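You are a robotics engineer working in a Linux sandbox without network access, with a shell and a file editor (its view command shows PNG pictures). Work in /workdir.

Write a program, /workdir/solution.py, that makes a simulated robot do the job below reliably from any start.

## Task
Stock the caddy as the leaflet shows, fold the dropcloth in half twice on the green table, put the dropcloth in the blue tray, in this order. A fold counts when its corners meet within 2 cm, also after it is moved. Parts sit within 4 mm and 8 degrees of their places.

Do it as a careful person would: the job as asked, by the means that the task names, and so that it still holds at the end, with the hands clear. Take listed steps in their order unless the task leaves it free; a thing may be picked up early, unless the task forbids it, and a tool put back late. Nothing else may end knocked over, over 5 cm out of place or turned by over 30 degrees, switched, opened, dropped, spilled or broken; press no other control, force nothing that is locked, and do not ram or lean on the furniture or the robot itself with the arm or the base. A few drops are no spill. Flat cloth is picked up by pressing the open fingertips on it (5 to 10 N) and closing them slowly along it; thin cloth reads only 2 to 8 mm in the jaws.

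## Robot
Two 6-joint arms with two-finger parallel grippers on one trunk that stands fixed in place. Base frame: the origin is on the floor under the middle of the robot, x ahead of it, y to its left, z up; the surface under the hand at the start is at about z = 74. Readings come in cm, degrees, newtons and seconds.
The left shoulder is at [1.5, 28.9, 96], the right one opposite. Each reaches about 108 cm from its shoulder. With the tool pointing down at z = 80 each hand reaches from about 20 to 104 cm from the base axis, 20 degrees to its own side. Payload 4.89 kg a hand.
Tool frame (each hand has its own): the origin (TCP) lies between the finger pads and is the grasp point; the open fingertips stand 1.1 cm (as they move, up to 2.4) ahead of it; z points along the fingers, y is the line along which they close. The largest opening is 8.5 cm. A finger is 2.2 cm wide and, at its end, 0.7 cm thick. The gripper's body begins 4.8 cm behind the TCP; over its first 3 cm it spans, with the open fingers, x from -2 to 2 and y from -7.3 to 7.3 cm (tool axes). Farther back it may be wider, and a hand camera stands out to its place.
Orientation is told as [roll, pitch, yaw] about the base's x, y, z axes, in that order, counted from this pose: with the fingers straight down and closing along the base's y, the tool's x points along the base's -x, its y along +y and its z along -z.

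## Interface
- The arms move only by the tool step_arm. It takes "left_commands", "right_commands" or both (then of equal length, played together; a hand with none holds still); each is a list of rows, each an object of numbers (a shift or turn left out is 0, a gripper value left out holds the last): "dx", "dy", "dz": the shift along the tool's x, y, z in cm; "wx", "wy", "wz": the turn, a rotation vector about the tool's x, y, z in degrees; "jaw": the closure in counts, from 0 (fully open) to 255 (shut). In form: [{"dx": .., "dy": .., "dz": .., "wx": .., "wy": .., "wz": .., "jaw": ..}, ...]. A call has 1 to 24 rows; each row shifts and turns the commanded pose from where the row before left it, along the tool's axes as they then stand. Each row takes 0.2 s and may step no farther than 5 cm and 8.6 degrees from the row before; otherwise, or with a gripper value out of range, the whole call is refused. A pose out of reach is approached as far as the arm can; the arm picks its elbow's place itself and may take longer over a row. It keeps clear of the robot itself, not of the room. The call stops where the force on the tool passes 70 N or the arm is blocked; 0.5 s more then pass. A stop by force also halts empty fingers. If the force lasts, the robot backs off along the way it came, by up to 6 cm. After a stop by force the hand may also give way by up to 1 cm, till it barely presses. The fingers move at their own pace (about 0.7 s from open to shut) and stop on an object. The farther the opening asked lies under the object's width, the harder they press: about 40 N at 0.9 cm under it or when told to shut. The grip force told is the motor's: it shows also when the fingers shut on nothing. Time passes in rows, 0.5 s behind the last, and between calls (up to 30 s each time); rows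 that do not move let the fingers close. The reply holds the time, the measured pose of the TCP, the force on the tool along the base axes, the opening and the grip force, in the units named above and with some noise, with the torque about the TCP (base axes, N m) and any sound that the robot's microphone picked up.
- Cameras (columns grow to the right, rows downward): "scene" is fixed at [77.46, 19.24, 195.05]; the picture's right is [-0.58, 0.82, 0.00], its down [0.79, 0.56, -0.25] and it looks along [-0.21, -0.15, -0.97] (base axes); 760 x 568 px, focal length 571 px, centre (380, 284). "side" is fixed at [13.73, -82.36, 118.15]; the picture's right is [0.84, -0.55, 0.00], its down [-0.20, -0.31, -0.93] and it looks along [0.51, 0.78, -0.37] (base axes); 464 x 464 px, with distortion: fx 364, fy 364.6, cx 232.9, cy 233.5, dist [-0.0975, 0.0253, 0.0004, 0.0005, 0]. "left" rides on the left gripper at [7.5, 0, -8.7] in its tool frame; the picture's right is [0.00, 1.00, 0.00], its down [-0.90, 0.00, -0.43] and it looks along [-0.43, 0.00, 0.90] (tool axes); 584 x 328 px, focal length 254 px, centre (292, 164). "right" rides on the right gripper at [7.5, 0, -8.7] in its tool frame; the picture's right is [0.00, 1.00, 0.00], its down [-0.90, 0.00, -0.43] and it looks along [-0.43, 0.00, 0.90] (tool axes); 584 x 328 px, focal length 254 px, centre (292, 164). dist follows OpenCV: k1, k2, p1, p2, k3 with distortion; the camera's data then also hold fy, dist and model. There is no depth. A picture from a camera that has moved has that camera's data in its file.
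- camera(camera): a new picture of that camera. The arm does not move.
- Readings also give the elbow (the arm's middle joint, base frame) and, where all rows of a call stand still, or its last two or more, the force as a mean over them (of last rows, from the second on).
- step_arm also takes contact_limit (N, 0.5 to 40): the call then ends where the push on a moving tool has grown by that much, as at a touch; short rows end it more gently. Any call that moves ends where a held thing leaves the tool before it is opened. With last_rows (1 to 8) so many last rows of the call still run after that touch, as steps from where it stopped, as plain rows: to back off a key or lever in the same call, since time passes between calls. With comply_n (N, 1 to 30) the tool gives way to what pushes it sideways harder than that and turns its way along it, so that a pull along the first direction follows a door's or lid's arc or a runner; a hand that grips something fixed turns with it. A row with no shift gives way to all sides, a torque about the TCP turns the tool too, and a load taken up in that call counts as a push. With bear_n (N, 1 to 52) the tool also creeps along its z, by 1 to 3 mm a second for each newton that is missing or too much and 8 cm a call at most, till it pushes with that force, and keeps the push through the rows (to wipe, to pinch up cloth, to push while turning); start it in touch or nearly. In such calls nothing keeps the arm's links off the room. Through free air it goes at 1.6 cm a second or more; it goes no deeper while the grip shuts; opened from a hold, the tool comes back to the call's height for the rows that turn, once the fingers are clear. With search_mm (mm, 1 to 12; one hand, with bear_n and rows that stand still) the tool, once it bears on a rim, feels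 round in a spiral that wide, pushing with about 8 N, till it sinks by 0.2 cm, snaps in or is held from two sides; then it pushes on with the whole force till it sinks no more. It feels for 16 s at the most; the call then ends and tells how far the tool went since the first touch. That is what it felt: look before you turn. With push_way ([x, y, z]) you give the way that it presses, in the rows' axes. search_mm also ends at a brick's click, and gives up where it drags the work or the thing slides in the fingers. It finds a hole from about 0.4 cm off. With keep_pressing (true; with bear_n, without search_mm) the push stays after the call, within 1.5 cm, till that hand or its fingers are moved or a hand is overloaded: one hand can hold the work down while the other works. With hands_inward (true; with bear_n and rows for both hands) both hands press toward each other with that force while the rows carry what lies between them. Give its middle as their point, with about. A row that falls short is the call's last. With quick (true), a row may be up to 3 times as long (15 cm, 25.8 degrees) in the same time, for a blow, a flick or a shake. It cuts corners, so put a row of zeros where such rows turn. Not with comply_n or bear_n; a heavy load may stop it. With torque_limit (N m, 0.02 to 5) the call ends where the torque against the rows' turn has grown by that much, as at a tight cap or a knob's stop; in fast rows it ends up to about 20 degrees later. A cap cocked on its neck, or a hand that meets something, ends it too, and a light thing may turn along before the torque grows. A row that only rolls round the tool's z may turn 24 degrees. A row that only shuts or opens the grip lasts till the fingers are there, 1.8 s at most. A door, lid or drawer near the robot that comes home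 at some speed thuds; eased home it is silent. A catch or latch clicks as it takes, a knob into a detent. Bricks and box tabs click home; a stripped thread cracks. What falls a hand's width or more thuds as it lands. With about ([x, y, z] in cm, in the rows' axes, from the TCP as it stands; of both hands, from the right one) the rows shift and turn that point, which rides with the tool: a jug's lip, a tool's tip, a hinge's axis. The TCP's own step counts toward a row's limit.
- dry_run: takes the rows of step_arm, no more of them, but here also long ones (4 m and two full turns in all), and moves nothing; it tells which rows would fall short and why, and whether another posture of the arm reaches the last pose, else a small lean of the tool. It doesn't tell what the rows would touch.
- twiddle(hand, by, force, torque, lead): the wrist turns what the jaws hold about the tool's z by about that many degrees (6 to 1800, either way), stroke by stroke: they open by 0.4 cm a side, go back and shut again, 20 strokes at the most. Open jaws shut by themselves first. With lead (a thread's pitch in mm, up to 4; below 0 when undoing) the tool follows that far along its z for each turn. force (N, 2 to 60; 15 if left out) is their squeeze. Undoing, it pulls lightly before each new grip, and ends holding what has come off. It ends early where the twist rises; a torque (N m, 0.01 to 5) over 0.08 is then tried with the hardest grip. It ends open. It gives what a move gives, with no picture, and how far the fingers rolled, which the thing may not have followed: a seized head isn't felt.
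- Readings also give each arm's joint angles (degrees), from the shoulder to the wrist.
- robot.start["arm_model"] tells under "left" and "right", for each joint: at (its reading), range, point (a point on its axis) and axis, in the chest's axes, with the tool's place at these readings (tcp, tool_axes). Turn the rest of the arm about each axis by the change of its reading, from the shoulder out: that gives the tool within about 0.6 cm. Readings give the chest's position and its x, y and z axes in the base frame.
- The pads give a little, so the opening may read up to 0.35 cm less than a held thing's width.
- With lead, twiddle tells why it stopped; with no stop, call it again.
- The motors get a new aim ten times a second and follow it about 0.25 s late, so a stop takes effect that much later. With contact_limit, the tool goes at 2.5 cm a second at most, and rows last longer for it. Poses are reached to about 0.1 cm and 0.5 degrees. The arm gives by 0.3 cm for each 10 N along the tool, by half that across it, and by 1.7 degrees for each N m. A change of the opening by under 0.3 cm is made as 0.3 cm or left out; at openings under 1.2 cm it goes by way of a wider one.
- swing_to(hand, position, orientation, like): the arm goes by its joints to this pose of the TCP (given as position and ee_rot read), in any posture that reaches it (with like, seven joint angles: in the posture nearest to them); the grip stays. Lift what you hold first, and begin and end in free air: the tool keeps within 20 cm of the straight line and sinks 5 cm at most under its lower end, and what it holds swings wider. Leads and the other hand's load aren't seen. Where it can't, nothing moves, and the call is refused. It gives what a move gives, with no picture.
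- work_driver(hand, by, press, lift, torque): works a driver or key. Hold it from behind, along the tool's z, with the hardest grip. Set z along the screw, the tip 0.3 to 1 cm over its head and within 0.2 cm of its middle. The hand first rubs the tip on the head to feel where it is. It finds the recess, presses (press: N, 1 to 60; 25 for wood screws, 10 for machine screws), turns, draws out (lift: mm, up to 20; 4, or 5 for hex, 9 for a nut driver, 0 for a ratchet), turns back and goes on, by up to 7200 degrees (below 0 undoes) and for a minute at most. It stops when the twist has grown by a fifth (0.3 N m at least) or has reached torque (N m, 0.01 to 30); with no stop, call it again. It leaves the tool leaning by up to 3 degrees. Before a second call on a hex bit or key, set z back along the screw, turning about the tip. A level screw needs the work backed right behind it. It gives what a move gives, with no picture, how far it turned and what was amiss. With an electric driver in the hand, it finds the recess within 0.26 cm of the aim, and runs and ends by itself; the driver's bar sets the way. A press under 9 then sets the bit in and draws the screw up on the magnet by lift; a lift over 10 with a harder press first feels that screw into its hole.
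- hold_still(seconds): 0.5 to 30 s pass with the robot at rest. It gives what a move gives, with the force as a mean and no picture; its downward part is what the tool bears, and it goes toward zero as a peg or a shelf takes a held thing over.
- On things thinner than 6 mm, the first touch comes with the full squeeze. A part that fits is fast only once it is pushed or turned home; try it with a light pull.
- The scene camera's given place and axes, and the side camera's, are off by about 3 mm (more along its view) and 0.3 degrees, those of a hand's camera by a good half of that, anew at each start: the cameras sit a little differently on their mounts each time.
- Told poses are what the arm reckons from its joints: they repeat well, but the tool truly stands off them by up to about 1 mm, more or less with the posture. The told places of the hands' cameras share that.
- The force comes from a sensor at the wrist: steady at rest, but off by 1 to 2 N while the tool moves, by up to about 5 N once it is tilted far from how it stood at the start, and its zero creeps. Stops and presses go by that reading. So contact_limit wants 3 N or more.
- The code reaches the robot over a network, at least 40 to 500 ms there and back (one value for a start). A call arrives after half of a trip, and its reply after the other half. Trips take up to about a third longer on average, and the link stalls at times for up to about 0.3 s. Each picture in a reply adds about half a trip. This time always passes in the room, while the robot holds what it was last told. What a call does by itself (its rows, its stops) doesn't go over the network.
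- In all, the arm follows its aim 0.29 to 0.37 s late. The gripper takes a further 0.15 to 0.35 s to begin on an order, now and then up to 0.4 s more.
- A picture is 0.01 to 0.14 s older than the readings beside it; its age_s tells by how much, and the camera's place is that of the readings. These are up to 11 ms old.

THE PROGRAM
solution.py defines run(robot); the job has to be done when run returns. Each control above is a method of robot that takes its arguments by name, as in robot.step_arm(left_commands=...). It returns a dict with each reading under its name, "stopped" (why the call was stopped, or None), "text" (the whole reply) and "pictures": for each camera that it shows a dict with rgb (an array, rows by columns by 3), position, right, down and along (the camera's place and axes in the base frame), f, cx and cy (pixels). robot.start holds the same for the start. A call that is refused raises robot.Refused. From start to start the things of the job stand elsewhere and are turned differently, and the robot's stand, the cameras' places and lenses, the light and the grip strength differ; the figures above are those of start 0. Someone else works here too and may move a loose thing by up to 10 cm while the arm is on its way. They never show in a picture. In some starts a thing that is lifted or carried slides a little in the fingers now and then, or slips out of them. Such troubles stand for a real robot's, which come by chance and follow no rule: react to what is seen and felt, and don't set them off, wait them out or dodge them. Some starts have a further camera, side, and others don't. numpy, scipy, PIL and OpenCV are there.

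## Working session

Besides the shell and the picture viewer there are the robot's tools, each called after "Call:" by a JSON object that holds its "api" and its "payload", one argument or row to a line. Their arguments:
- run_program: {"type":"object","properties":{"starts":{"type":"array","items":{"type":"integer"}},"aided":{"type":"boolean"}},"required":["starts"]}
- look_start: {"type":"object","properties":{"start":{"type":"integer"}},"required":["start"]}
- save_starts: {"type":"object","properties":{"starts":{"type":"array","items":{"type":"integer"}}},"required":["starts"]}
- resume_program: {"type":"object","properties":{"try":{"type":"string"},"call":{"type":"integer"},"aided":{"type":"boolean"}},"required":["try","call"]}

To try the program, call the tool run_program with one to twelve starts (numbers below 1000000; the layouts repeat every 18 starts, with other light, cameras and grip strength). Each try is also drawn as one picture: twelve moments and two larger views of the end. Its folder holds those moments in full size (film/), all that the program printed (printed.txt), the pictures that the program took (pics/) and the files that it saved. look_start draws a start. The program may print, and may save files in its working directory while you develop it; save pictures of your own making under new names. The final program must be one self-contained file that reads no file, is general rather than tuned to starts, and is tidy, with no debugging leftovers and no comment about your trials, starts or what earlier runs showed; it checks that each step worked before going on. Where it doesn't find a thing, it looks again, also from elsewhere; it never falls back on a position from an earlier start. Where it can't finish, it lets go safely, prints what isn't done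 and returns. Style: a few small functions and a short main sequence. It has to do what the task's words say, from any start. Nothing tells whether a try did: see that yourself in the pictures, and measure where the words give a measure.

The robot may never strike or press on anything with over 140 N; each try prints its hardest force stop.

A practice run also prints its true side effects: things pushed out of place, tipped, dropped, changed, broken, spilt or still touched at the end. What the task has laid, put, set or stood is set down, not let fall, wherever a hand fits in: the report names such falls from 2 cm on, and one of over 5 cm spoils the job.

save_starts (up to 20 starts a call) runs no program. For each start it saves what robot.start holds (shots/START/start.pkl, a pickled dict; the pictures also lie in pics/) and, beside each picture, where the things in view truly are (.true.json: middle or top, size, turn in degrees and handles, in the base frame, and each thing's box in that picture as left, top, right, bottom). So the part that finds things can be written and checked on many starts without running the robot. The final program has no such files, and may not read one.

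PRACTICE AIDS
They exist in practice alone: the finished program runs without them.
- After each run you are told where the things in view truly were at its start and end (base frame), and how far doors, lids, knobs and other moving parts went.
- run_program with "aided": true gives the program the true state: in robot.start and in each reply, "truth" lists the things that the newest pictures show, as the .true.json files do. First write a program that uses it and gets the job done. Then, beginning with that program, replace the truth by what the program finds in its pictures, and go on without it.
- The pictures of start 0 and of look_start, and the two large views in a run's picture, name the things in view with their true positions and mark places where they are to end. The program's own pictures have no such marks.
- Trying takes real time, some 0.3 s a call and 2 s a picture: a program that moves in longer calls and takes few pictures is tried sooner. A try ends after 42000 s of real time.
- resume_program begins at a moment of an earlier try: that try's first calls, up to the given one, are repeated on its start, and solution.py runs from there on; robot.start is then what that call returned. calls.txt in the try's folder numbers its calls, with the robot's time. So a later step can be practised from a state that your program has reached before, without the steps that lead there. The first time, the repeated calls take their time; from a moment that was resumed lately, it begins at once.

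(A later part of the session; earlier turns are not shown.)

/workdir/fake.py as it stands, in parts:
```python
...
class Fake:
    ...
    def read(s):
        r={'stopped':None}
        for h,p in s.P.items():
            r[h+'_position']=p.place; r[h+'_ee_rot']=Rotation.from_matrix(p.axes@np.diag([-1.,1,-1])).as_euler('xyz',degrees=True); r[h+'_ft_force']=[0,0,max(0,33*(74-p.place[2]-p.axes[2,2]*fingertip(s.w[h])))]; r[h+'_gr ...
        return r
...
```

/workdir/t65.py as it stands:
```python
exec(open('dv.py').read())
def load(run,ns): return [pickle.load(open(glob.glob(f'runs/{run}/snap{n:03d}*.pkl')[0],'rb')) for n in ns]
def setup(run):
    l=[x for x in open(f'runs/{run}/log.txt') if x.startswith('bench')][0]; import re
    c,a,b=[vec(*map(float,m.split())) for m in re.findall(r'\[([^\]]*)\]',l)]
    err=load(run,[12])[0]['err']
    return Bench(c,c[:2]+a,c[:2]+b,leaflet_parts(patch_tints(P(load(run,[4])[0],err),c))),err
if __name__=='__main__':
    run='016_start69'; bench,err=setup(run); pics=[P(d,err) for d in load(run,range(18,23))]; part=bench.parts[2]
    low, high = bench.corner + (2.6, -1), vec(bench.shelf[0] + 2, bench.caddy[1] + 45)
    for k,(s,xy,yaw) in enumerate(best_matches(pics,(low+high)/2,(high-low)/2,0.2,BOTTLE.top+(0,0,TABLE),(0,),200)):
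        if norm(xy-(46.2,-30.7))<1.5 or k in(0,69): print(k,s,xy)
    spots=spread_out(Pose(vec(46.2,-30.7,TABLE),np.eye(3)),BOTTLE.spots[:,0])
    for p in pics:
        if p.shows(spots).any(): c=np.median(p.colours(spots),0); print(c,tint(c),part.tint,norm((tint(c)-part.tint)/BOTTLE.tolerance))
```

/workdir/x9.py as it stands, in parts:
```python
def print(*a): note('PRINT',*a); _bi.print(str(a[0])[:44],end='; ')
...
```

```bash
cd /workdir && cat src/p4_stock.py
```

```text
# ---------------------------------------------------------------- stocking the caddy

CARRY = TABLE + 14
Grasp = namedtuple("Grasp", "tool hover over exit")


class Part:
    """A part, its seat in the caddy's frame, and the height at which it meets that seat."""

    def __init__(self, name, shape, colour, seat, rim, rivals=()):
        self.name, self.shape, self.tint, self.rivals = name, shape, colour, rivals
        self.seat, self.rim = vec(*seat), rim
        self.pose, self.held, self.seated = None, None, False


def leaflet_parts(patches):
    """The parts in the leaflet's order; each pot belongs in the well behind the patch of its colour."""
    white = patches[(patches[:, 2] - norm(patches[:, :2])).argmax()]
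    return [Part("sanding block", BLOCK, white + (0.03, -0.02, -1.1), SLOT, CADDY_TOP),
            Part("tape roll", TAPE, white + (-0.49, 0.49, -0.4), HUB, TABLE + 2.4),
            Part("filler bottle", BOTTLE, white + (0.62, -0.85, -0.7), HUB, TABLE + 2.4),
            *(Part("roller sleeve", SLEEVE, white + (0.03, -0.58, -0.4), peg, TABLE + 6) for peg in PEGS),
            *(Part("sample pot", POT, patch, (WELL_X, y), CADDY_TOP, patches) for patch, y in zip(patches, WELLS_Y))]


def solid_of(shape, pose):
    if lies(pose):
        return Solid(middle_of(shape, pose)[:2], heading(pose.axes[:, 2]), vec(shape.height / 2, shape.radius), 0,
                     TABLE, TABLE + 2 * shape.radius)
    radius = shape.radius + 0.07 * (shape is POT)
    return Solid(pose.place[:2], heading(pose.axes[:, 0]), vec(*shape.half), radius,
                 pose.place[2], pose.place[2] + shape.height)


class Bench:
    """Where the caddy, the parts and the furniture were last seen."""

    def __init__(self, caddy, corner, shelf, parts):
        self.caddy, self.corner, self.shelf, self.parts, self.tray = caddy, corner, shelf, parts, None

    def in_caddy(self, xy, z):
        return Pose(placed(vec(*xy, z), self.caddy[:2], self.caddy[2]), spin(self.caddy[2]))

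    def caddy_solids(self):
        blocks = [((0, 0), (9.2, 13), 0, CADDY_FLOOR), ((-5.4, 0), (3.8, 13), 0, CADDY_TOP),
                  (SLOT, (5.2, 1.9), 0, CADDY_TOP), *((peg, (0, 0), 0.35, TABLE + 6) for peg in PEGS)]
        return [Solid(self.in_caddy(xy, 0).place[:2], self.caddy[2], vec(*half), radius, TABLE, top)
                for xy, half, radius, top in blocks]

    def stocked_caddy(self):
        return Solid(self.caddy[:2], self.caddy[2], vec(9.2, 13), 0, TABLE, CADDY_FLOOR + 10)

    def part_solids(self, without=None):
        poses = [(part, self.in_caddy(part.seat, CADDY_FLOOR) if part.seated else part.pose) for part in self.parts]
        return [solid_of(part.shape, pose) for part, pose in poses if pose and part is not without]

    def furniture(self):
        """The table, and the leaflet's stand with its shelf, legs and sloping board."""
        return [Solid(self.corner + (35, 63), 0, vec(35, 63), 0, 0, TABLE),
                Solid(self.shelf + (10, 0), 0, vec(10, 22.4), 0, SHELF_TOP - 1.8, SHELF_TOP),
                *(Solid(self.shelf + (12.5, y), 0, vec(10, 1.2), 0, TABLE, SHELF_TOP) for y in (-19.2, 19.2)),
                Solid(self.shelf + (11, 0), 0, vec(10, 21.5), 0, SHELF_TOP, SHELF_TOP + 27, 0.72)]

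    def solids(self, without=None):
        return self.furniture() + self.caddy_solids() + self.part_solids(without)


def survey_views(arms, caddy):
    """Pictures that together cover the table around the caddy."""
    rise(arms, RIGHT)
    eyes = ((2, 4, 38, 18), (4, 25, 40, 15), (18, 22, 40, 10), (18, 4, 40, 10), (22, -9, 35, 12))
    return [arms.view(RIGHT, vec(caddy[:2] + (x, y), TABLE + z), 0, pitch, 1.5) for x, y, z, pitch in eyes]


def rise(arms, hand, height=CARRY + 4.5):
    """Lift a hand over the things on the table; near an end of its reach it is drawn toward the middle."""
    if arms.aim[hand].place[2] < height - 0.5:
        inward = vec(unit(SHOULDER[hand] + (50, 0) - arms.aim[hand].place[:2]), 0)
        poses = [shifted(at_height(arms.aim[hand], height), inward * draw) for draw in (0, 4, 9)]
        arms.move(hand, next((pose for pose in poses if arms.reaches({hand: [pose]})), poses[0]), step=3)


def study_bench(arms):
    """Find the caddy, calibrate the right camera on it, then find the furniture and the parts."""
    arms.camera_error[RIGHT] = np.zeros(6)
    arms.move(LEFT, Pose(vec(45, 45, 108), tool_axes()))
    for eye in ((42, -35), (58, -35), (45, -10), (35, -55), (45, 15)):
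        first = arms.view(RIGHT, vec(*eye, TABLE + 48), width=1.5)
        caddy = find_caddy([first], vec(*eye) + (8, 0), (28, 32))
        if caddy is not None:
            break
    else:
        raise Setback("the caddy was not found")
    views = ((-3, -4, 30, 70, 15), (-3, 4, 30, -70, 15), (-5, 0, 34, 0, 20))
    close = [arms.view(RIGHT, vec(caddy[:2] + (x, y), TABLE + z), yaw, pitch) for x, y, z, yaw, pitch in views]
    wide = survey_views(arms, caddy)
    caddy, arms.camera_error[RIGHT] = calibrate([first, wide[0], *close], caddy)
    pictures = [picture.correct(arms.camera_error[RIGHT]) for picture in [first, *close, *wide]]
    bench = Bench(caddy, *find_furniture(pictures, caddy), leaflet_parts(patch_tints(close[-1], caddy)))
    note("bench", bench.caddy, bench.corner - caddy[:2], bench.shelf - caddy[:2])
    find_parts(pictures, bench)
    return bench


def missing_parts(bench):
    return [part for part in bench.parts if not (part.seated or part.pose)]


def find_parts(pictures, bench):
    """Note where each missing part stands, or where it lies if it is one that can roll over."""
    low, high = bench.corner + (2.6, -1), vec(bench.shelf[0] + 4, bench.caddy[1] + 45)
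    for lying in (False, True):
        for part in missing_parts(bench):
            if not (lying and part.shape.flank is None):
                others = bench.part_solids() + [bench.stocked_caddy()] * lying
                found = find_resting(pictures, part, lying, (low + high) / 2, (high - low) / 2, 0.2)
                part.pose = next((pose for pose in found if gap(middle_of(part.shape, pose), others) > 1), None)


def survey(arms, bench):
    """Find all loose parts anew; for those that do not show, look closer, farther and under the shelf."""
    pictures = survey_views(arms, bench.caddy)
    locate_caddy(pictures[0], bench, bench.part_solids())
    for part in bench.parts:
        part.pose = None
    find_parts(pictures, bench)
    for x, y, z, pitch in ((14, -6, 22, -28), (14, 16, 22, -28), (14, 2, 30, 5), (12, 22, 30, 5), (-4, 20, 30, 5), (14, 38, 36, 5)):
        if missing_parts(bench):
            find_parts([arms.view(RIGHT, vec(bench.caddy[:2] + (x, y), TABLE + z), 0, pitch)], bench)


def locate_caddy(picture, bench, solids):
    caddy, quality = fit_caddy([picture], bench.caddy, solids)
    note("caddy", caddy, quality)
    if quality < 0.6:
        caddy = find_caddy([picture], bench.caddy[:2], (13, 13))
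    if caddy is None:
        raise Setback("the caddy is not where it was")
    bench.caddy = caddy


def locate_part(arms, bench, part):
    """Measure a part from close above, or at a slant if it does not show from there."""
    if part.pose is None:
        raise Setback("it was not found")
    rise(arms, RIGHT)
    xy = middle_of(part.shape, part.pose)[:2]
    for back, height, pitch in ((8, 26.5, 0), (23, 22, -28)):
        eye = vec(min(xy[0], bench.shelf[0]) - back, xy[1], TABLE + height)
        picture = arms.view(RIGHT, eye, 0, pitch, part.shape.width + 1.4)
        found = find_resting([picture], part, lies(part.pose), xy, (1.5, 1.5), 0.1)
        if found:
            part.pose = found[0]
            return
    raise Setback("it is no longer where it was")


def lying_grasp_poses(shape, pose):
    """Tool poses that would hold a lying part at a slant from its top end, so that it can be stood up; each has a cost."""
    for side, slant, share in product((1, -1), (45, 55, 35, 25), (0.55, 0.65, 0.4)):
        yaw = heading(side * pose.axes[:, 2])
        axes = tool_axes(yaw, side * slant)
        pad = pose.place + pose.axes[:, 2] * shape.height * share + (0, 0, 0.4)
        cost = abs(yaw) / 400 + abs(slant - 45) / 50 + abs(share - 0.55)
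        yield cost, Pose(pad - axes[:, 2] * (fingertip(shape.width) - 1), axes)


def grasp_poses(shape, pose, lean):
    """Tool poses that would hold a standing part, each with a cost for being awkward or off the wanted lean."""
    yaws, offsets, rolls = range(-120, 121, 15), (0,), (0,)
    if shape is BLOCK:
        yaws = [wrap(heading(pose.axes[:, 0]) + flip) for flip in (0, 180)]
        offsets, rolls = (0, -1.5, 1.5, -3, 3, -3.8, 3.8), (0, -7, 7)
    sides = (-4.38, 4.38) if shape is TAPE else (0,)
    pitches = (0, -15, 15, -30, 30, -45, 45, -60, 60)
    for yaw, pitch, roll, offset, side, share in product(yaws, pitches, rolls, offsets, sides, (1, 0.7)):
        axes = tool_axes(yaw, pitch, roll)
        pad = pose.place + placed(vec(offset, side, shape.height - shape.depth * share + 1), (0, 0), yaw)
        cost = abs(yaw) / 400 + abs(offset) / 15 + abs(pitch - lean) / 50 + 0.5 * bool(pitch - lean or roll) + 0.7 * (1 - share)
        yield cost, Pose(pad - axes[:, 2] * (fingertip(shape.width) - 1), axes)


def check_grasp(bench, part, tool):
    """The way to and from a grasp, and the least room that the hand and the part have on it."""
    shape, solids = part.shape, bench.solids(part)
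    hand = spread_out(tool, hand_points(shape.width + 1.4))
    body = hand[(hand - tool.place) @ tool.axes[:, 2] < -5]
    back = -6 * tool.axes[:, 2]
    over = back + (0, 0, max(0, CARRY - hand[:, 2].min() - back[2]))
    room = min(gap(hand, solids).min(), gap(body, [solid_of(shape, part.pose)]).min(), forearm_room(RIGHT, tool, solids),
               *(gap(hand + back + (over - back) * share, solids).min() for share in (0, 0.3, 0.6)))
    rim = spread_out(part.pose, np.concatenate([shape.top[:, 0], shape.top[:, 0] * (1, 1, not lies(part.pose))]))
    overlap = rim[:, 0].max() - bench.shelf[0] + 1.2 if rim[:, 1].min() < bench.shelf[1] + 23.5 else 0
    exits = [vec(0, 0, 0.4)]
    if overlap > 0:
        exits = [vec(-overlap, overlap * slant, 0.4) for slant in (0, -0.6, 0.6, -1.2, 1.2, -2, 2)]
    both = np.concatenate([hand, rim])
    rooms = [min(gap(both + way + (0, 0, lift), solids).min() for lift in (0, 3, 6)) for way in exits]
    best = int(np.argmax(np.minimum(rooms, 0.8)))
    return min(room, rooms[best]), Grasp(tool, shifted(tool, back), shifted(tool, over), exits[best])


def plan_grasp(arms, bench, part, lean=0):
    """The least awkward grasp that has room and is in reach, or None."""
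    rated = []
    tools = lying_grasp_poses(part.shape, part.pose) if lies(part.pose) else grasp_poses(part.shape, part.pose, lean)
    for cost, tool in sorted(tools, key=lambda entry: entry[0]):
        if len(rated) > 6 and max(entry[0] for entry in rated) > 1.1 - cost:
            break
        room, grasp = check_grasp(bench, part, tool)
        if room > 0.25:
            rated.append((min(room, 1.1) - cost, room, grasp))
    for _, room, grasp in sorted(rated, key=lambda entry: -entry[0])[:25]:
        if arms.reaches({RIGHT: [grasp.over, grasp.hover, grasp.tool, shifted(grasp.tool, grasp.exit + (0, 0, CARRY - TABLE))]}):
            note("grasp", part.name, room, grasp.tool.place, grasp.tool.axes[:, 2], heading(-grasp.tool.axes[:, 0]), grasp.exit)
            return grasp
    return None


def holds(arms, part):
    return abs(arms.width(RIGHT) - part.shape.width) < 0.4 and arms.squeeze(RIGHT) > 4


def pick_up(arms, part, grasp):
    """Take a part and lift it over the others; its pose in the tool frame goes into part.held."""
    shape = part.shape
    arms.move(RIGHT, grasp.over, width=shape.width + 1.4)
    if arms.feel(RIGHT, grasp.hover, grasp.tool):
        guesses = [shifted(part.pose, vec(shift, 0)) for shift in around(0.4)]
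        pose, quality = best_fit([arms.look(RIGHT)], shape, guesses, RESTING)
        note("before closing", pose.place - part.pose.place, quality)
        if quality > FAIR_FIT - 0.1 and norm(pose.place - part.pose.place) < 0.6:
            arms.grip([RIGHT], shape.width - (0.4 if shape is TAPE else 0.7))
    if not holds(arms, part):
        arms.grip([RIGHT], shape.width + 1.4)
        arms.move(RIGHT, grasp.hover, grasp.over, step=1.5)
        raise Setback("the fingers did not get hold of it")
    part.held, part.pose = relative(grasp.tool, part.pose), None
    out = shifted(grasp.tool, grasp.exit)
    up = shifted(out, (0, 0, CARRY - TABLE - grasp.exit[2]))
    arms.move(RIGHT, out, out, up, up, step=(0.8, 1, 3, 1))


def carrying(held, pose):
    """The tool pose that brings a held part to this pose."""
    return compose(pose, relative(held, Pose(np.zeros(3), np.eye(3))))


def plan_release(arms, bench, part, spot, turns):
    """Of the part's possible turns at a spot, the one that leaves the hand most room; None if there is none."""
    hand, solids, rated = hand_points(part.shape.width + 0.8), bench.solids(part), []
    for angle in turns:
        tool = carrying(part.held, Pose(spot.place, spot.axes @ spin(angle)))
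        room = min(gap(spread_out(tool, hand), solids).min(), forearm_room(RIGHT, tool, solids))
        if room > 0.05:
            rated.append((min(room, 0.7) - abs(wrap(heading(tool.axes[:, 1]) - 90)) / 100, angle, tool))
    for _, angle, tool in sorted(rated, key=lambda entry: -entry[0])[:12]:
        if arms.reaches({RIGHT: [shifted(tool, (0, 0, CARRY - spot.place[2])), tool]}):
            return angle
    return None


def measure_held(arms, bench, part):
    """Measure the part in the fingers and the caddy under it in one picture."""
    if not holds(arms, part):
        raise Setback("it slipped out of the fingers")
    picture = arms.look(RIGHT)
    held, quality = find_in_hand(picture, part.shape, part.held)
    note("held", held.place - part.held.place, turn_between(part.held.axes, held.axes), quality)
    if quality > FAIR_FIT:
        part.held = held
    locate_caddy(picture, bench, bench.part_solids() + [solid_of(part.shape, compose(picture.tool, part.held))])


def insert(arms, bench, part):
    """Lower the held part into its seat; tells whether it went in."""
    turns = (0, 180) if part.shape is BLOCK else range(0, 360, 5)
    angle = plan_release(arms, bench, part, bench.in_caddy(part.seat, CADDY_FLOOR), turns)
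    if angle is None:
        return False

    def tool(xy, z):
        spot = bench.in_caddy(xy, z)
        return carrying(part.held, Pose(spot.place, spot.axes @ spin(angle)))

    for shift in [vec(0, 0), *around(0.14)[:5]]:
        arms.move(RIGHT, tool((WELL_X, part.seat[1]), CARRY), step=4)
        measure_held(arms, bench, part)
        above, start = tool(part.seat + shift, CARRY), tool(part.seat + shift, part.rim + 0.7)
        arms.move(RIGHT, above, above, start, step=2.5)
        error = vec((compose(arms.pose(RIGHT), part.held).place - compose(start, part.held).place)[:2], 0)
        end = shifted(tool(part.seat + shift, CADDY_FLOOR - 0.7), -error)
        arms.feel(RIGHT, shifted(start, -error), end, limit=5, step=0.3)
        foot = compose(arms.pose(RIGHT), part.held).place[2]
        note("insert", part.name, shift, error, foot)
        if holds(arms, part) and foot < (part.rim + 0.35 if part.shape is TAPE else CADDY_FLOOR + 0.8):
            return True
        arms.move(RIGHT, above, above, step=2)
    return False


def let_go(arms, part):
    arms.grip([RIGHT], part.shape.width + 0.8)
    part.held = None
    clear = shifted(arms.aim[RIGHT], -6 * arms.aim[RIGHT].axes[:, 2])
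    arms.move(RIGHT, clear, at_height(clear, max(clear.place[2], CARRY + 4.5)), step=(2, 3))


def set_aside(arms, bench, part, *keep_free):
    """Stand the held part on the roomiest free spot of the table."""
    spots = level_grid(bench.caddy[:2] + (13, 12), (14, 18), TABLE + 2, 2).reshape(-1, 3)
    shelf = Solid(bench.shelf + (7, 0), 0, vec(10, 24), 0, TABLE, SHELF_TOP)
    cloth_side = Solid(bench.caddy[:2] + (0, 56), 0, vec(60, 30), 0, TABLE, SHELF_TOP)
    room = gap(spots, bench.caddy_solids()[1:] + bench.part_solids(part) + [shelf, cloth_side, *keep_free]
               + [bench.caddy_solids()[0]._replace(top=SHELF_TOP)])
    for index in np.argsort(-room)[:40]:
        spot = Pose(vec(spots[index, :2], TABLE), np.eye(3))
        angle = plan_release(arms, bench, part, spot, (0, 180) if part.shape is BLOCK else range(0, 360, 15))
        if angle is not None:
            down = carrying(part.held, Pose(spot.place, spin(angle)))
            above = shifted(down, (0, 0, CARRY - TABLE))
            arms.move(RIGHT, at_height(arms.aim[RIGHT], max(arms.aim[RIGHT].place[2], above.place[2])), above, above,
                      shifted(down, (0, 0, 2.5)), step=3)
            arms.feel(RIGHT, shifted(down, (0, 0, -0.3)), limit=4, step=0.3)
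            part.pose = Pose(spot.place, spin(angle))
            return let_go(arms, part)
    raise Unfinished(f"there is no room to put the {part.name} down")


def is_seated(pictures, bench, part):
    seat = bench.in_caddy(part.seat, CADDY_FLOOR)
    pose, quality = fit_part(pictures, part.shape, seat, (0.3, 0.3, 0.2, 1, 1, 2), bench.part_solids(part))
    note("seated?", part.name, pose.place - seat.place, quality)
    return quality > 0.42 and norm(pose.place - seat.place) < 0.7


def make_room(arms, bench, part):
    """Move the nearest loose neighbour of a part out of the way."""
    others = [other for other in bench.parts if other.pose and other is not part]
    way_in = Solid(part.pose.place[:2] - (6, 0), 0, vec(6, 0), 5, TABLE - 20, SHELF_TOP + 20)
    for other in sorted(others, key=lambda other: gap(other.pose.place, [way_in]))[:3]:
        locate_part(arms, bench, other)
        grasp = plan_grasp(arms, bench, other)
        if grasp:
            pick_up(arms, other, grasp)
            return set_aside(arms, bench, other, way_in)
    raise Setback("there is no room to take hold of it")


def advance(arms, bench, part):
    """Bring a part into its seat, or at least a step nearer to that."""
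    locate_part(arms, bench, part)
    upright = Pose(bench.in_caddy(part.seat, CADDY_FLOOR + part.shape.height - part.shape.depth + 1).place, tool_axes())
    lean = 0 if arms.reaches({RIGHT: [at_height(upright, CARRY), upright]}) else 15
    grasp = plan_grasp(arms, bench, part, lean)
    if grasp is None:
        return make_room(arms, bench, part)
    pick_up(arms, part, grasp)
    if grasp.tool.axes[2, 2] > -toward(lean + 2)[0] or not insert(arms, bench, part):
        return set_aside(arms, bench, part)
    let_go(arms, part)
    part.seated = is_seated([arms.look(RIGHT)], bench, part)


def recover(arms, bench):
    """After a setback: put down what is held and look the table over again."""
    for part in bench.parts:
        if part.held and holds(arms, part):
            set_aside(arms, bench, part)
        part.held = None
    survey(arms, bench)


def stock_caddy(arms, bench):
    """Seat the parts in the leaflet's order; one that will not go in is tried again after the others."""
    for part in bench.parts * 2:
        for _ in range(6):
            try:
                if not part.seated:
                    advance(arms, bench, part)
            except Setback as setback:
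                print(f"{part.name}: {setback}")
                insist(recover, arms, bench)
    left_over = [part.name for part in bench.parts if not part.seated]
    if left_over:
        raise Unfinished(f"not in the caddy: {', '.join(left_over)}")
```

```bash
cd /workdir; grep -vE "^  (unreach)" runs/036_start152/log.txt | grep -n "" | sed -n '/PRINT/,$p' | grep -vE "  > (survey_views|rise|survey)" | cut -c1-190 | head -90; grep "^bench" runs/036_start152/log.txt
```

```text
169:PRINT sample pot: stopped in row 8 (right hand): the held thing left the tool; the commanded pose is now the measured one
171:  snap 36 survey_views r
173:  snap 37 survey_views r
175:  snap 38 survey_views r
177:  snap 39 survey_views r
179:  snap 40 survey_views r
180:caddy [ 49.01 -32.99   0.1 ] 0.97
181:found sample pot False ((0.86 [79.38 -3.88] 0.09) (0.56 [77.8 -5.2] 0.59))
182:found sample pot False ((1.74 [ 65.41 -47.14] -1.85))
183:found sample pot False ((1.70 [ 62.72 -20.68] -8.44) (0.91 [ 53.25 -33.15] -0.15) (0.89 [ 53.15 -34.72] -0.37))
184:found sample pot True ((1.24 [79.73 -3.36] -110.93) (1.05 [ 44.52 -29.93] 1.31))
185:  > locate_part r 9 [79.19, -3.34, 91.73] [-0.1, 0.2, -0.1] F [-0.7, -0.5, 0.3] w 5.87 0.0 t 361.9 1454 
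186:  snap 41 locate_part r
187:found sample pot True ()
188:  > locate_part r 4 [67.44, -3.38, 91.75] [-0.2, -28.1, 0.1] F [0.4, -0.1, 1.3] w 5.87 0.2 t 365.5 1464 
189:  snap 42 locate_part r
190:found sample pot True ()
191:PRINT sample pot: it is no longer where it was
194:  snap 43 survey_views r
196:  snap 44 survey_views r
198:  snap 45 survey_views r
200:  snap 46 survey_views r
202:  snap 47 survey_views r
203:caddy [ 49.04 -32.98   0.17] 0.95
204:found sample pot False ((0.88 [79.39 -3.89] 0.12))
205:found sample pot False ((1.73 [ 65.42 -47.14] -1.93) (0.68 [ 65.45 -46.69] -0.06))
206:found sample pot False ((1.70 [ 62.73 -20.67] -8.58) (0.93 [ 53.06 -33.12] -1.13) (0.86 [ 53.18 -34.69] -0.11))
207:found sample pot True ((1.21 [79.74 -3.35] -111.24))
208:  > locate_part r 9 [79.22, -3.37, 91.66] [0.1, -0.2, 0.1] F [-0.6, 0.5, 0.3] w 5.87 0.0 t 414.3 1616 
209:  snap 48 locate_part r
210:found sample pot True ()
211:  > locate_part r 4 [67.43, -3.45, 91.69] [0.1, -28.1, 0.2] F [0.9, -0.1, 0.3] w 5.87 0.1 t 418.4 1627 
212:  snap 49 locate_part r
213:found sample pot True ()
214:PRINT sample pot: it is no longer where it was
217:  snap 50 survey_views r
219:  snap 51 survey_views r
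221:  snap 52 survey_views r
223:  snap 53 survey_views r
225:  snap 54 survey_views r
226:caddy [ 49.04 -33.     0.15] 0.95
227:found sample pot False ((0.89 [79.42 -3.87] 0.09))
228:found sample pot False ((1.74 [ 65.42 -47.14] -1.91))
229:found sample pot False ((1.69 [ 62.75 -20.66] -7.16) (0.89 [ 53.24 -33.15] -0.37) (0.94 [ 53.14 -34.71] -0.00))
230:found sample pot True ((1.24 [79.74 -3.36] -111.07))
231:  > locate_part r 9 [79.24, -3.33, 91.7] [-0.2, 0.2, 0.0] F [-0.3, -0.4, 0.2] w 5.92 0.0 t 459.9 1764 
232:  snap 55 locate_part r
233:found sample pot True ()
234:  > locate_part r 4 [67.45, -3.38, 91.69] [0.1, -27.9, 0.1] F [0.6, -0.4, 0.8] w 5.92 0.1 t 463.9 1778 
235:  snap 56 locate_part r
236:found sample pot True ((0.87 [78.09 -3.51] -6.83))
237:  > locate_part r 1 [67.52, -3.39, 92.53] [0.1, -27.8, 0.1] F [1.2, 0.1, 0.6] w 5.92 0.1 t 470.7 1801 
238:  > locate_part r 5 [62.22, -20.7, 91.72] [0.2, 0.0, 0.2] F [-0.2, 0.1, 0.6] w 5.92 0.0 t 473.8 1811 
239:  snap 57 locate_part r
240:found sample pot False ((1.88 [ 62.77 -20.68] -0.08) (0.71 [ 61.74 -21.15] -0.07))
241:grasp sample pot 2.94 [ 62.77 -20.68  79.84] [ 0.  0. -1.] -0.00 [0.  0.  0.4]
242:  > pick_up r 1 [62.8, -20.69, 89.95] [0.2, 0.1, 0.2] F [-0.3, 0.1, 0.2] w 5.92 0.0 t 477.1 1822 
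243:  > pick_up r 24 [62.79, -20.73, 79.81] [0.2, 0.1, 0.2] F [-0.3, 0.7, 0.7] w 5.92 0.2 t 483.5 1841 
244:  snap 58 pick_up r
245:before closing [-0.03  0.02 -0.  ] 0.88
246:  > pick_up r 1 [62.79, -20.73, 79.82] [0.2, 0.1, 0.2] F [0.1, 0.3, 0.4] w 4.49 19.3 t 485.9 1851 
247:  > pick_up r 8 [62.73, -20.71, 93.87] [0.2, 0.1, 0.2] F [0.0, 0.2, -1.1] w 4.49 20.2 t 489.1 1866 
248:  > set_aside r 9 [70.03, -21.02, 82.26] [0.2, 0.0, 0.2] F [-0.8, 0.1, -0.5] w 4.44 19.2 t 493.0 1883 
249:  > set_aside r 10 [70.06, -20.98, 79.9] [0.2, 0.0, 0.2] F [-0.1, 0.3, 1.0] w 4.44 19.0 t 496.6 1900 stopped in row 10 (right hand): the force on the tool changed by as much as was asked
250:  > let_go r 1 [70.06, -20.98, 79.9] [0.2, 0.0, 0.2] F [0.1, 0.3, 0.4] w 5.37 0.0 t 498.4 1907 
251:  > let_go r 7 [69.97, -21.03, 92.49] [0.2, 0.0, 0.2] F [-0.5, -0.5, 0.1] w 5.37 0.1 t 501.3 1916 
252:  > locate_part r 5 [77.59, -3.47, 91.61] [-0.2, 0.3, 0.1] F [-0.2, 0.1, 0.1] w 5.83 0.0 t 504.3 1925 
253:  snap 59 locate_part r
254:found sample pot True ((0.61 [78.28 -3.33] -206.54))
255:  > locate_part r 4 [65.79, -3.52, 91.66] [-0.1, -28.0, 0.2] F [1.1, 0.2, 1.1] w 5.83 0.0 t 508.6 1940 
256:  snap 60 locate_part r
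257:found sample pot True ((0.88 [78.36 -3.19] -261.37) (0.60 [79.99 -5.02] -24.11))
258:grasp sample pot 0.38 [78.21 -2.2  77.59] [ 0.09 -0.57 -0.82] -81.37 [0.  0.  0.4]
259:  > pick_up r 11 [77.73, 1.23, 90.14] [0.0, -35.2, -81.5] F [0.0, 1.1, 1.1] w 5.83 0.1 t 518.0 1972 
260:  > pick_up r 24 [77.9, -0.3, 80.32] [-0.1, -35.2, -81.5] F [-0.4, 1.3, 1.0] w 5.83 0.1 t 524.2 1992 
261:  > pick_up r 8 [78.02, -0.63, 79.88] [0.3, -35.3, -81.6] F [0.0, 0.9, 1.4] w 5.83 0.5 t 526.0 1998 stopped in row 4 (right hand): the force on the tool changed by as much as was asked; 
262:  > pick_up r 1 [77.9, -0.55, 79.86] [0.2, -35.3, -81.6] F [0.8, 0.9, 1.1] w 5.83 0.3 t 527.2 2003 
263:  > pick_up r 9 [77.7, 1.21, 90.17] [-0.2, -34.9, -81.3] F [0.5, 0.9, 0.8] w 5.83 0.0 t 530.6 2015 
264:PRINT sample pot: the fingers did not get hold of it
267:  snap 61 survey_views r
269:  snap 62 survey_views r
271:  snap 63 survey_views r
273:  snap 64 survey_views r
275:  snap 65 survey_views r
276:caddy [ 49.04 -33.     0.1 ] 0.97
277:found sample pot False ((0.85 [79.19 -4.03] 0.10))
278:found sample pot False ((1.74 [ 65.41 -47.13] -1.75) (0.70 [ 65.45 -46.72] -0.03))
279:found sample pot False ((1.73 [ 70.04 -20.95] 0.40) (0.93 [ 52.9  -33.35] -0.97) (0.91 [ 45.04 -29.92] -0.16))
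280:found sample pot True ((1.27 [79.53 -3.45] -112.09))
281:  > locate_part r 9 [78.97, -3.57, 91.61] [0.2, 0.4, -0.2] F [-0.7, 0.1, 0.2] w 5.83 0.0 t 576.8 2184 
bench [ 49.05 -32.99   0.12] [-13.4 -19.9] [35.92  3.  ]
```

```bash
cd /workdir && cat src/p3_parts.py | sed -n 60,188p; cat t71.py; cat t67.py
```

```text
    The spread allows for shifts and turns along the tool's axes and for a squeeze between its fingers.
    """
    outlines = [outline(shape, (picture.eye - pose.place) @ pose.axes) for picture in pictures]
    tcp, (_, across, _) = pictures[0].tool.place, pictures[0].tool.axes.T
    axes = pictures[0].tool.axes if len(spread) > 6 else np.eye(3)
    pivot = tcp if len(spread) > 6 else pose.place

    def moved(numbers):
        rotation = turn(axes @ numbers[3:6])
        return Pose(pivot + axes @ numbers[:3] + rotation @ (pose.place - pivot), rotation @ pose.axes)

    def model(numbers):
        trial = moved(numbers)
        shapes = [spread_out(trial, edges) for edges in outlines]
        return [(picture, edges - numbers[6:].sum() * ((edges - tcp) @ across)[..., None] * across)
                for picture, edges in zip(pictures, shapes)]

    guess = vec(np.zeros(6), spread[6:])
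    numbers, quality = fit_edges(model, guess, vec(*spread), solids, (7, 5, 3, 2))
    return moved(numbers), quality


def best_fit(pictures, shape, poses, spread, solids=()):
    """Fit a part from the first guess and, unless that fit is clearly good, from all the others too."""
    best = fit_part(pictures, shape, poses[0], spread, solids)
    if best[1] > GOOD_FIT:
        return best
    other = max((fit_part(pictures, shape, pose, spread, solids) for pose in poses[1:]), key=lambda fit: fit[1])
    return other if other[1] > best[1] + 0.04 else best


def lies(pose):
    return pose.axes[2, 2] < 0.5


def middle_of(shape, pose):
    return pose.place + pose.axes[:, 2] * shape.height / 2


def resting(shape, xy, yaw, lying):
    """The pose of a part with its middle over a place on the table; lying, it has its top toward the yaw."""
    axes = spin(yaw) @ turn([0, 90 * lying, 0])
    return Pose(vec(xy, TABLE + (shape.radius if lying else shape.height / 2)) - axes[:, 2] * shape.height / 2, axes)


def has_colour(pictures, part, pose):
    """Whether a thing at this pose has the part's colour rather than that of one like it; glare washes a colour out."""
    spots = spread_out(pose, (part.shape.flank if lies(pose) else part.shape.spots)[:, 0])
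    views = [picture.colours(spots)[picture.shows(spots)] for picture in pictures]
    colours = [np.median(view, axis=0) for view in views if len(view) >= 8]
    if not colours:
        return False
    colour = np.median([colour for colour in colours if colour.max() <= 235] or colours, axis=0)
    misses = norm((tint(colour) - [part.tint, *part.rivals]) / part.shape.tolerance)
    return misses[0] < (2.6 if colour.max() > 235 else 1.15) and misses[0] == misses.min()


def find_resting(pictures, part, lying, centre, half, cell):
    """Poses at which such a part stands, or else lies on its side, in a region; the best come first."""
    shape, found = part.shape, []
    edges = frame(shape.height / 2, shape.radius, shape.radius) if lying else shape.top
    yaws = range(-90, 90, 4) if lying or shape is BLOCK else (0,)
    for score, xy, yaw in best_matches(pictures, centre, half, cell, edges + (0, 0, TABLE), yaws, 100):
        for flip in (0, 180) if lying else (0,):
            poses = [resting(shape, xy + shift, yaw + flip, lying) for shift in around(0.45)]
            if score > 0.2 and len(found) < 16 and has_colour(pictures, part, poses[0]):
                pose, quality = best_fit(pictures, shape, poses, RESTING)
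                found.append((score + quality, resting(shape, middle_of(shape, pose)[:2], heading(pose.axes[:, 1]) - 90, lying)))
    note("found", part.name, lying, [(round(score, 2), middle_of(shape, pose)[:2], heading(pose.axes[:, 1]) - 90) for score, pose in found[:3]])
    return [pose for score, pose in sorted(found, key=lambda entry: -entry[0]) if score > (0.85 if lying else 1)]


def around(distance):
    return [vec(0, 0)] + [distance * toward(angle) for angle in (0, 180, 90, 270, 45, 225, 135, 315)]


def find_in_hand(picture, shape, held):
    """A held part's pose in the tool frame, starting from its last known one, and the fit's quality."""
    tool = picture.tool
    guesses = [Pose(turn([0, lean, 0]) @ held.place + (shift, 0, slide), turn([0, lean, 0]) @ held.axes)
               for lean, shift in ((0, 0), (0, -0.5), (0, 0.5), (-8, 0), (8, 0), (-16, 0), (16, 0))
               for slide in (0, 0.5, 1, 1.5, 2, 2.5)]
    spread = (0.2, 0.05, 0.15, 0.3, 1, 2 if shape is TAPE else 0.3, 0.06 if shape is TAPE else 1e-4)
    pose, quality = best_fit([picture], shape, [compose(tool, guess) for guess in guesses], spread)
    return relative(tool, pose), quality


def find_caddy(pictures, centre, half):
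    """The caddy's x, y and yaw in a region, or None."""
    score, xy, yaw = best_matches(pictures, centre, half, 0.2, CADDY_FRONT, range(-45, 46, 3))[0]
    caddy, quality = fit_caddy(pictures, vec(xy, yaw))
    note("caddy found", score, caddy, quality)
    return caddy if quality > 0.6 else None


def fit_caddy(pictures, caddy, solids=()):
    def model(numbers):
        return [(picture, placed(CADDY_EDGES, numbers[:2], numbers[2])) for picture in pictures]

    return fit_edges(model, caddy, vec(1, 1, 3), solids, (7, 5, 3, 2))


def calibrate(pictures, caddy):
    """The caddy's pose and how the camera sits on its mount, from views of the caddy from several sides."""
    def model(numbers):
        return [(picture.correct(numbers[3:]), placed(CADDY_EDGES, numbers[:2], numbers[2])) for picture in pictures]

    spread = vec(1, 1, 3, 0.2, 0.2, 0.2, 0.3, 0.3, 0.3)
    numbers, quality = fit_edges(model, vec(caddy, np.zeros(6)), spread, (), (7, 5, 3, 2))
    note("calibrated", numbers, quality)
    if quality < 0.65:
        raise Setback("the views of the caddy do not agree")
    return numbers[:3], numbers[3:]


def find_furniture(pictures, caddy):
    """The table's near right corner and the middle of the leaflet shelf's front edge."""
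    corner = np.concatenate([line((0, 0, TABLE), (0, 50, TABLE)), line((0, 0, TABLE), (35, 0, TABLE))])
    table = best_matches(pictures, caddy[:2] + (-19, -24), (9, 11), 0.25, corner)[0][1]
    grid = level_grid(table + (48, 23), (8, 14), SHELF_TOP - 1.8, 0.2)
    brightness = np.ma.masked_array([tint(picture.colours(grid))[..., 2] for picture in pictures],
                                    [~picture.shows(grid) for picture in pictures])
    out_of_shade = np.ma.median(brightness[:, 4:] - brightness[:, :-4], axis=(0, 2))
    front = grid[out_of_shade.argmax(), 0, 0]
    ends = np.concatenate([line((0, 22.4, SHELF_TOP), (3.5, 22.4, SHELF_TOP), 0.2),
                           line((0, -22.4, SHELF_TOP), (2, -22.4, SHELF_TOP), 0.2),
                           line((0, 20.4, SHELF_TOP), (0, 22.4, SHELF_TOP), 0.2)])
    return table, best_matches(pictures, vec(front, table[1] + 23), (0.08, 10), 0.15, ends)[0][1]
exec(open('fake.py').read())
for k in (14,1,2):
  for i,dx in ((1,-1),(1,1.7),(1,4),(5,0),(5,3),(0,0),(0,3)):
    b,c=bench_of(k); R=Fake(); arms=Arms(R)
    for p in b.parts: p.seated=False
    p=b.parts[i]; p.pose=Pose(vec(b.shelf[0]+dx,b.shelf[1]-1.3,TABLE),spin(30))
    arms.move(RIGHT,Pose(vec(b.shelf[0]-5,b.shelf[1],92),tool_axes()))
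    t=time.time(); g=plan_grasp(arms,b,p)
    best=max(((check_grasp(b,p,t_)[0],n) for n,(c_,t_) in enumerate(grasp_poses(p.shape,p.pose,0)))) if g is None else None
    print(k,p.name,dx,g and (g.tool.place-(b.shelf[0],b.shelf[1],74),g.tool.axes[:,2],round(heading(-g.tool.axes[:,0])),g.exit),best,len(R.fails),round(time.time()-t))
__name__='x'; exec(open('t65.py').read())
def note(*a):
    if a[0]=='found': print('   ',*a[1:3],[(s,xy,round(y)) for s,xy,y in a[3]])
for run,ns,seated in (('014_start53',range(32,37),range(5)),('027_start130',range(13,18),()),('016_start69',range(18,23),(0,1))):
    bench,err=setup(run); ds_=load(run,ns); pics=[P(d,err) for d in ds_]; t0=time.time()
    for k in seated: bench.parts[k].seated=True
    find_parts(pics,bench); print(run,time.time()-t0,[(p.name[:8],p.pose and (middle_of(p.shape,p.pose),bool(lies(p.pose)))) for p in bench.parts if not p.seated])
    print([(t['centre'],t['yaw'],t['tilt']) for d in ds_[3:4] for t in d['truth'] if t.get('tilt',0)>20])
```

```bash
cd /workdir && python3 - <<'E'
exec(open('t65.py').read().split("if __name__")[0])
ims=[]
for d in load('036_start152',[38,41,42,56,59,60]):
    ims.append(cv2.resize((255*(bgr(d)/255)**0.8).astype(np.uint8),None,fx=1.1,fy=1.1))
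    print([(t['name'],t['centre'],t.get('yaw'),t.get('tilt')) for t in d['truth'] if t.get('tilt',0)>20 or 'cloth' in t['name']])
cv2.imwrite('v/a.png',np.vstack([np.hstack(ims[i:i+2]) for i in (0,2,4)]))
E
sed -n 1,58p src/p3_parts.py
```

```text
[('brick sample pot', [79.6, -3.4, 76.2], -22.0, 89), ('dropcloth', [64.4, 9.6, 76.4], None, None)]
[('brick sample pot', [79.6, -3.4, 76.2], -22.0, 89), ('dropcloth', [64.4, 9.6, 76.4], None, None)]
[('brick sample pot', [79.6, -3.4, 76.2], -22.0, 89), ('dropcloth', [64.4, 9.6, 76.4], None, None)]
[('brick sample pot', [79.6, -3.4, 76.2], -22.0, 89), ('dropcloth', [64.4, 9.6, 76.4], None, None)]
[('brick sample pot', [79.6, -3.4, 76.2], -22.0, 89), ('dropcloth', [64.4, 9.6, 76.4], None, None)]
[('brick sample pot', [79.6, -3.4, 76.2], -22.0, 89), ('dropcloth', [64.4, 9.6, 76.4], None, None)]

# ---------------------------------------------------------------- the caddy and its parts

Shape = namedtuple("Shape", "half radius height top spots tolerance width depth flank", defaults=[None])

POT = Shape((0, 0), 2.17, 5.8, np.concatenate([ring(1.81, 5.84), ring(2.19, 5.78)]), ring(1.2, 5.8),
            (0.22, 0.22, 2.5), 4.48, 2.2, line((-2, -1, 0.55), (-2, 1, 0.55), 0.2))
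SLEEVE = Shape((0, 0), 1.745, 10, np.concatenate([ring(1.74, 10), ring(0.44, 9.83, count=12)]), ring(1.1, 10),
               (0.32, 0.4, 2.5), 3.5, 3.6, line((-1.7, 0, 1), (-1.7, 0, 9)))
BOTTLE = Shape((0, 0), 1.78, 10, ring(1.055, 10), ring(0.6, 10), (0.4, 0.8, 9), 3.5, 4.8,
               line((-1, 0, 8.8), (-1, 0, 9.7), 0.1))
TAPE = Shape((0, 0), 5.0, 3.6, np.concatenate([ring(5, 3.6, count=72), ring(3.8, 3.6)]), ring(4.45, 3.6),
             (0.25, 0.25, 2.5), 1.24, 1.7)
BLOCK = Shape((4.62, 1.24), 0, 6.6, frame(4.62, 1.24, 6.56), frame(3.5, 0.6, 6.6), (0.1, 0.12, 1.2), 2.5, 3.0)

WELL_X, WELLS_Y = -4.6, (9.6, 3.2, -3.2, -9.6)
HUB, SLOT, PEGS = (4.0, 0.0), (3.8, -10.0), ((6.8, 9.81), (1.0, 9.81))
CADDY_FLOOR, CADDY_TOP = TABLE + 0.9, TABLE + 3.0
SHELF_TOP = TABLE + 10.0
GOOD_FIT, FAIR_FIT = 0.8, 0.52
RESTING = (1, 1, 0.01, 0.03, 0.03, 5)
CADDY_FRONT = np.concatenate([frame(0.81, 2.6, CADDY_TOP, -8.13, y) for y in WELLS_Y]
                             + [ring(2.3, CADDY_TOP, WELL_X, y, 32) for y in WELLS_Y]
                             + [frame(3.8, 13.02, CADDY_TOP, -5.41)])
CADDY_EDGES = np.concatenate([CADDY_FRONT, ring(3.62, TABLE + 2.35, *HUB), ring(1.95, TABLE + 2.35, *HUB, 32),
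                              line((9.2, -7, CADDY_FLOOR), (9.2, 13, CADDY_FLOOR)),
                              line((-1, 13, CADDY_FLOOR), (9.2, 13, CADDY_FLOOR))])


def tint(colour):
    """Redness, blueness and brightness of a colour, on a log scale."""
    red, green, blue = np.log(np.moveaxis(colour, -1, 0) + 4)
    return np.stack([red - green, blue - green, (red + green + blue) / 3], -1)


def patch_tints(picture, caddy):
    """The tints of the colour patches in front of the wells."""
    spots = [placed(frame(0.4, 2, CADDY_TOP, -8.13, y)[:, 0], caddy[:2], caddy[2]) for y in WELLS_Y]
    return tint(np.array([np.median(picture.colours(points), axis=0) for points in spots]))


def outline(shape, eye):
    """The edges of a part that can be seen from eye, all in the part's own frame."""
    body = 7.6 if shape is BOTTLE else 4.2 if shape is POT else shape.height
    if shape is BLOCK:
        foot = frame(*shape.half, 0.05)
        corners = [vec(4.6, 1.16) * sign for sign in product((-1, 1), repeat=2)]
        corners = [corner for corner in corners if ((eye[:2] - corner) * corner > 0).any()]
    else:
        foot = ring(shape.radius, 0.05, count=72)
        aside = np.degrees(np.arccos(min(1, shape.radius / norm(eye[:2]))))
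        corners = [shape.radius * toward(heading(eye) + side * aside) for side in (-1, 1) if aside]
    outward = (foot[:, 1] - foot[:, 0])[:, [1, 0]] * (1, -1)
    foot = foot[(outward * (eye - foot[:, 0])[:, :2]).sum(1) > 0]
    return np.concatenate([shape.top, foot] + [line((*c, 0), (*c, body)) for c in corners])


def fit_part(pictures, shape, pose, spread, solids=()):
```

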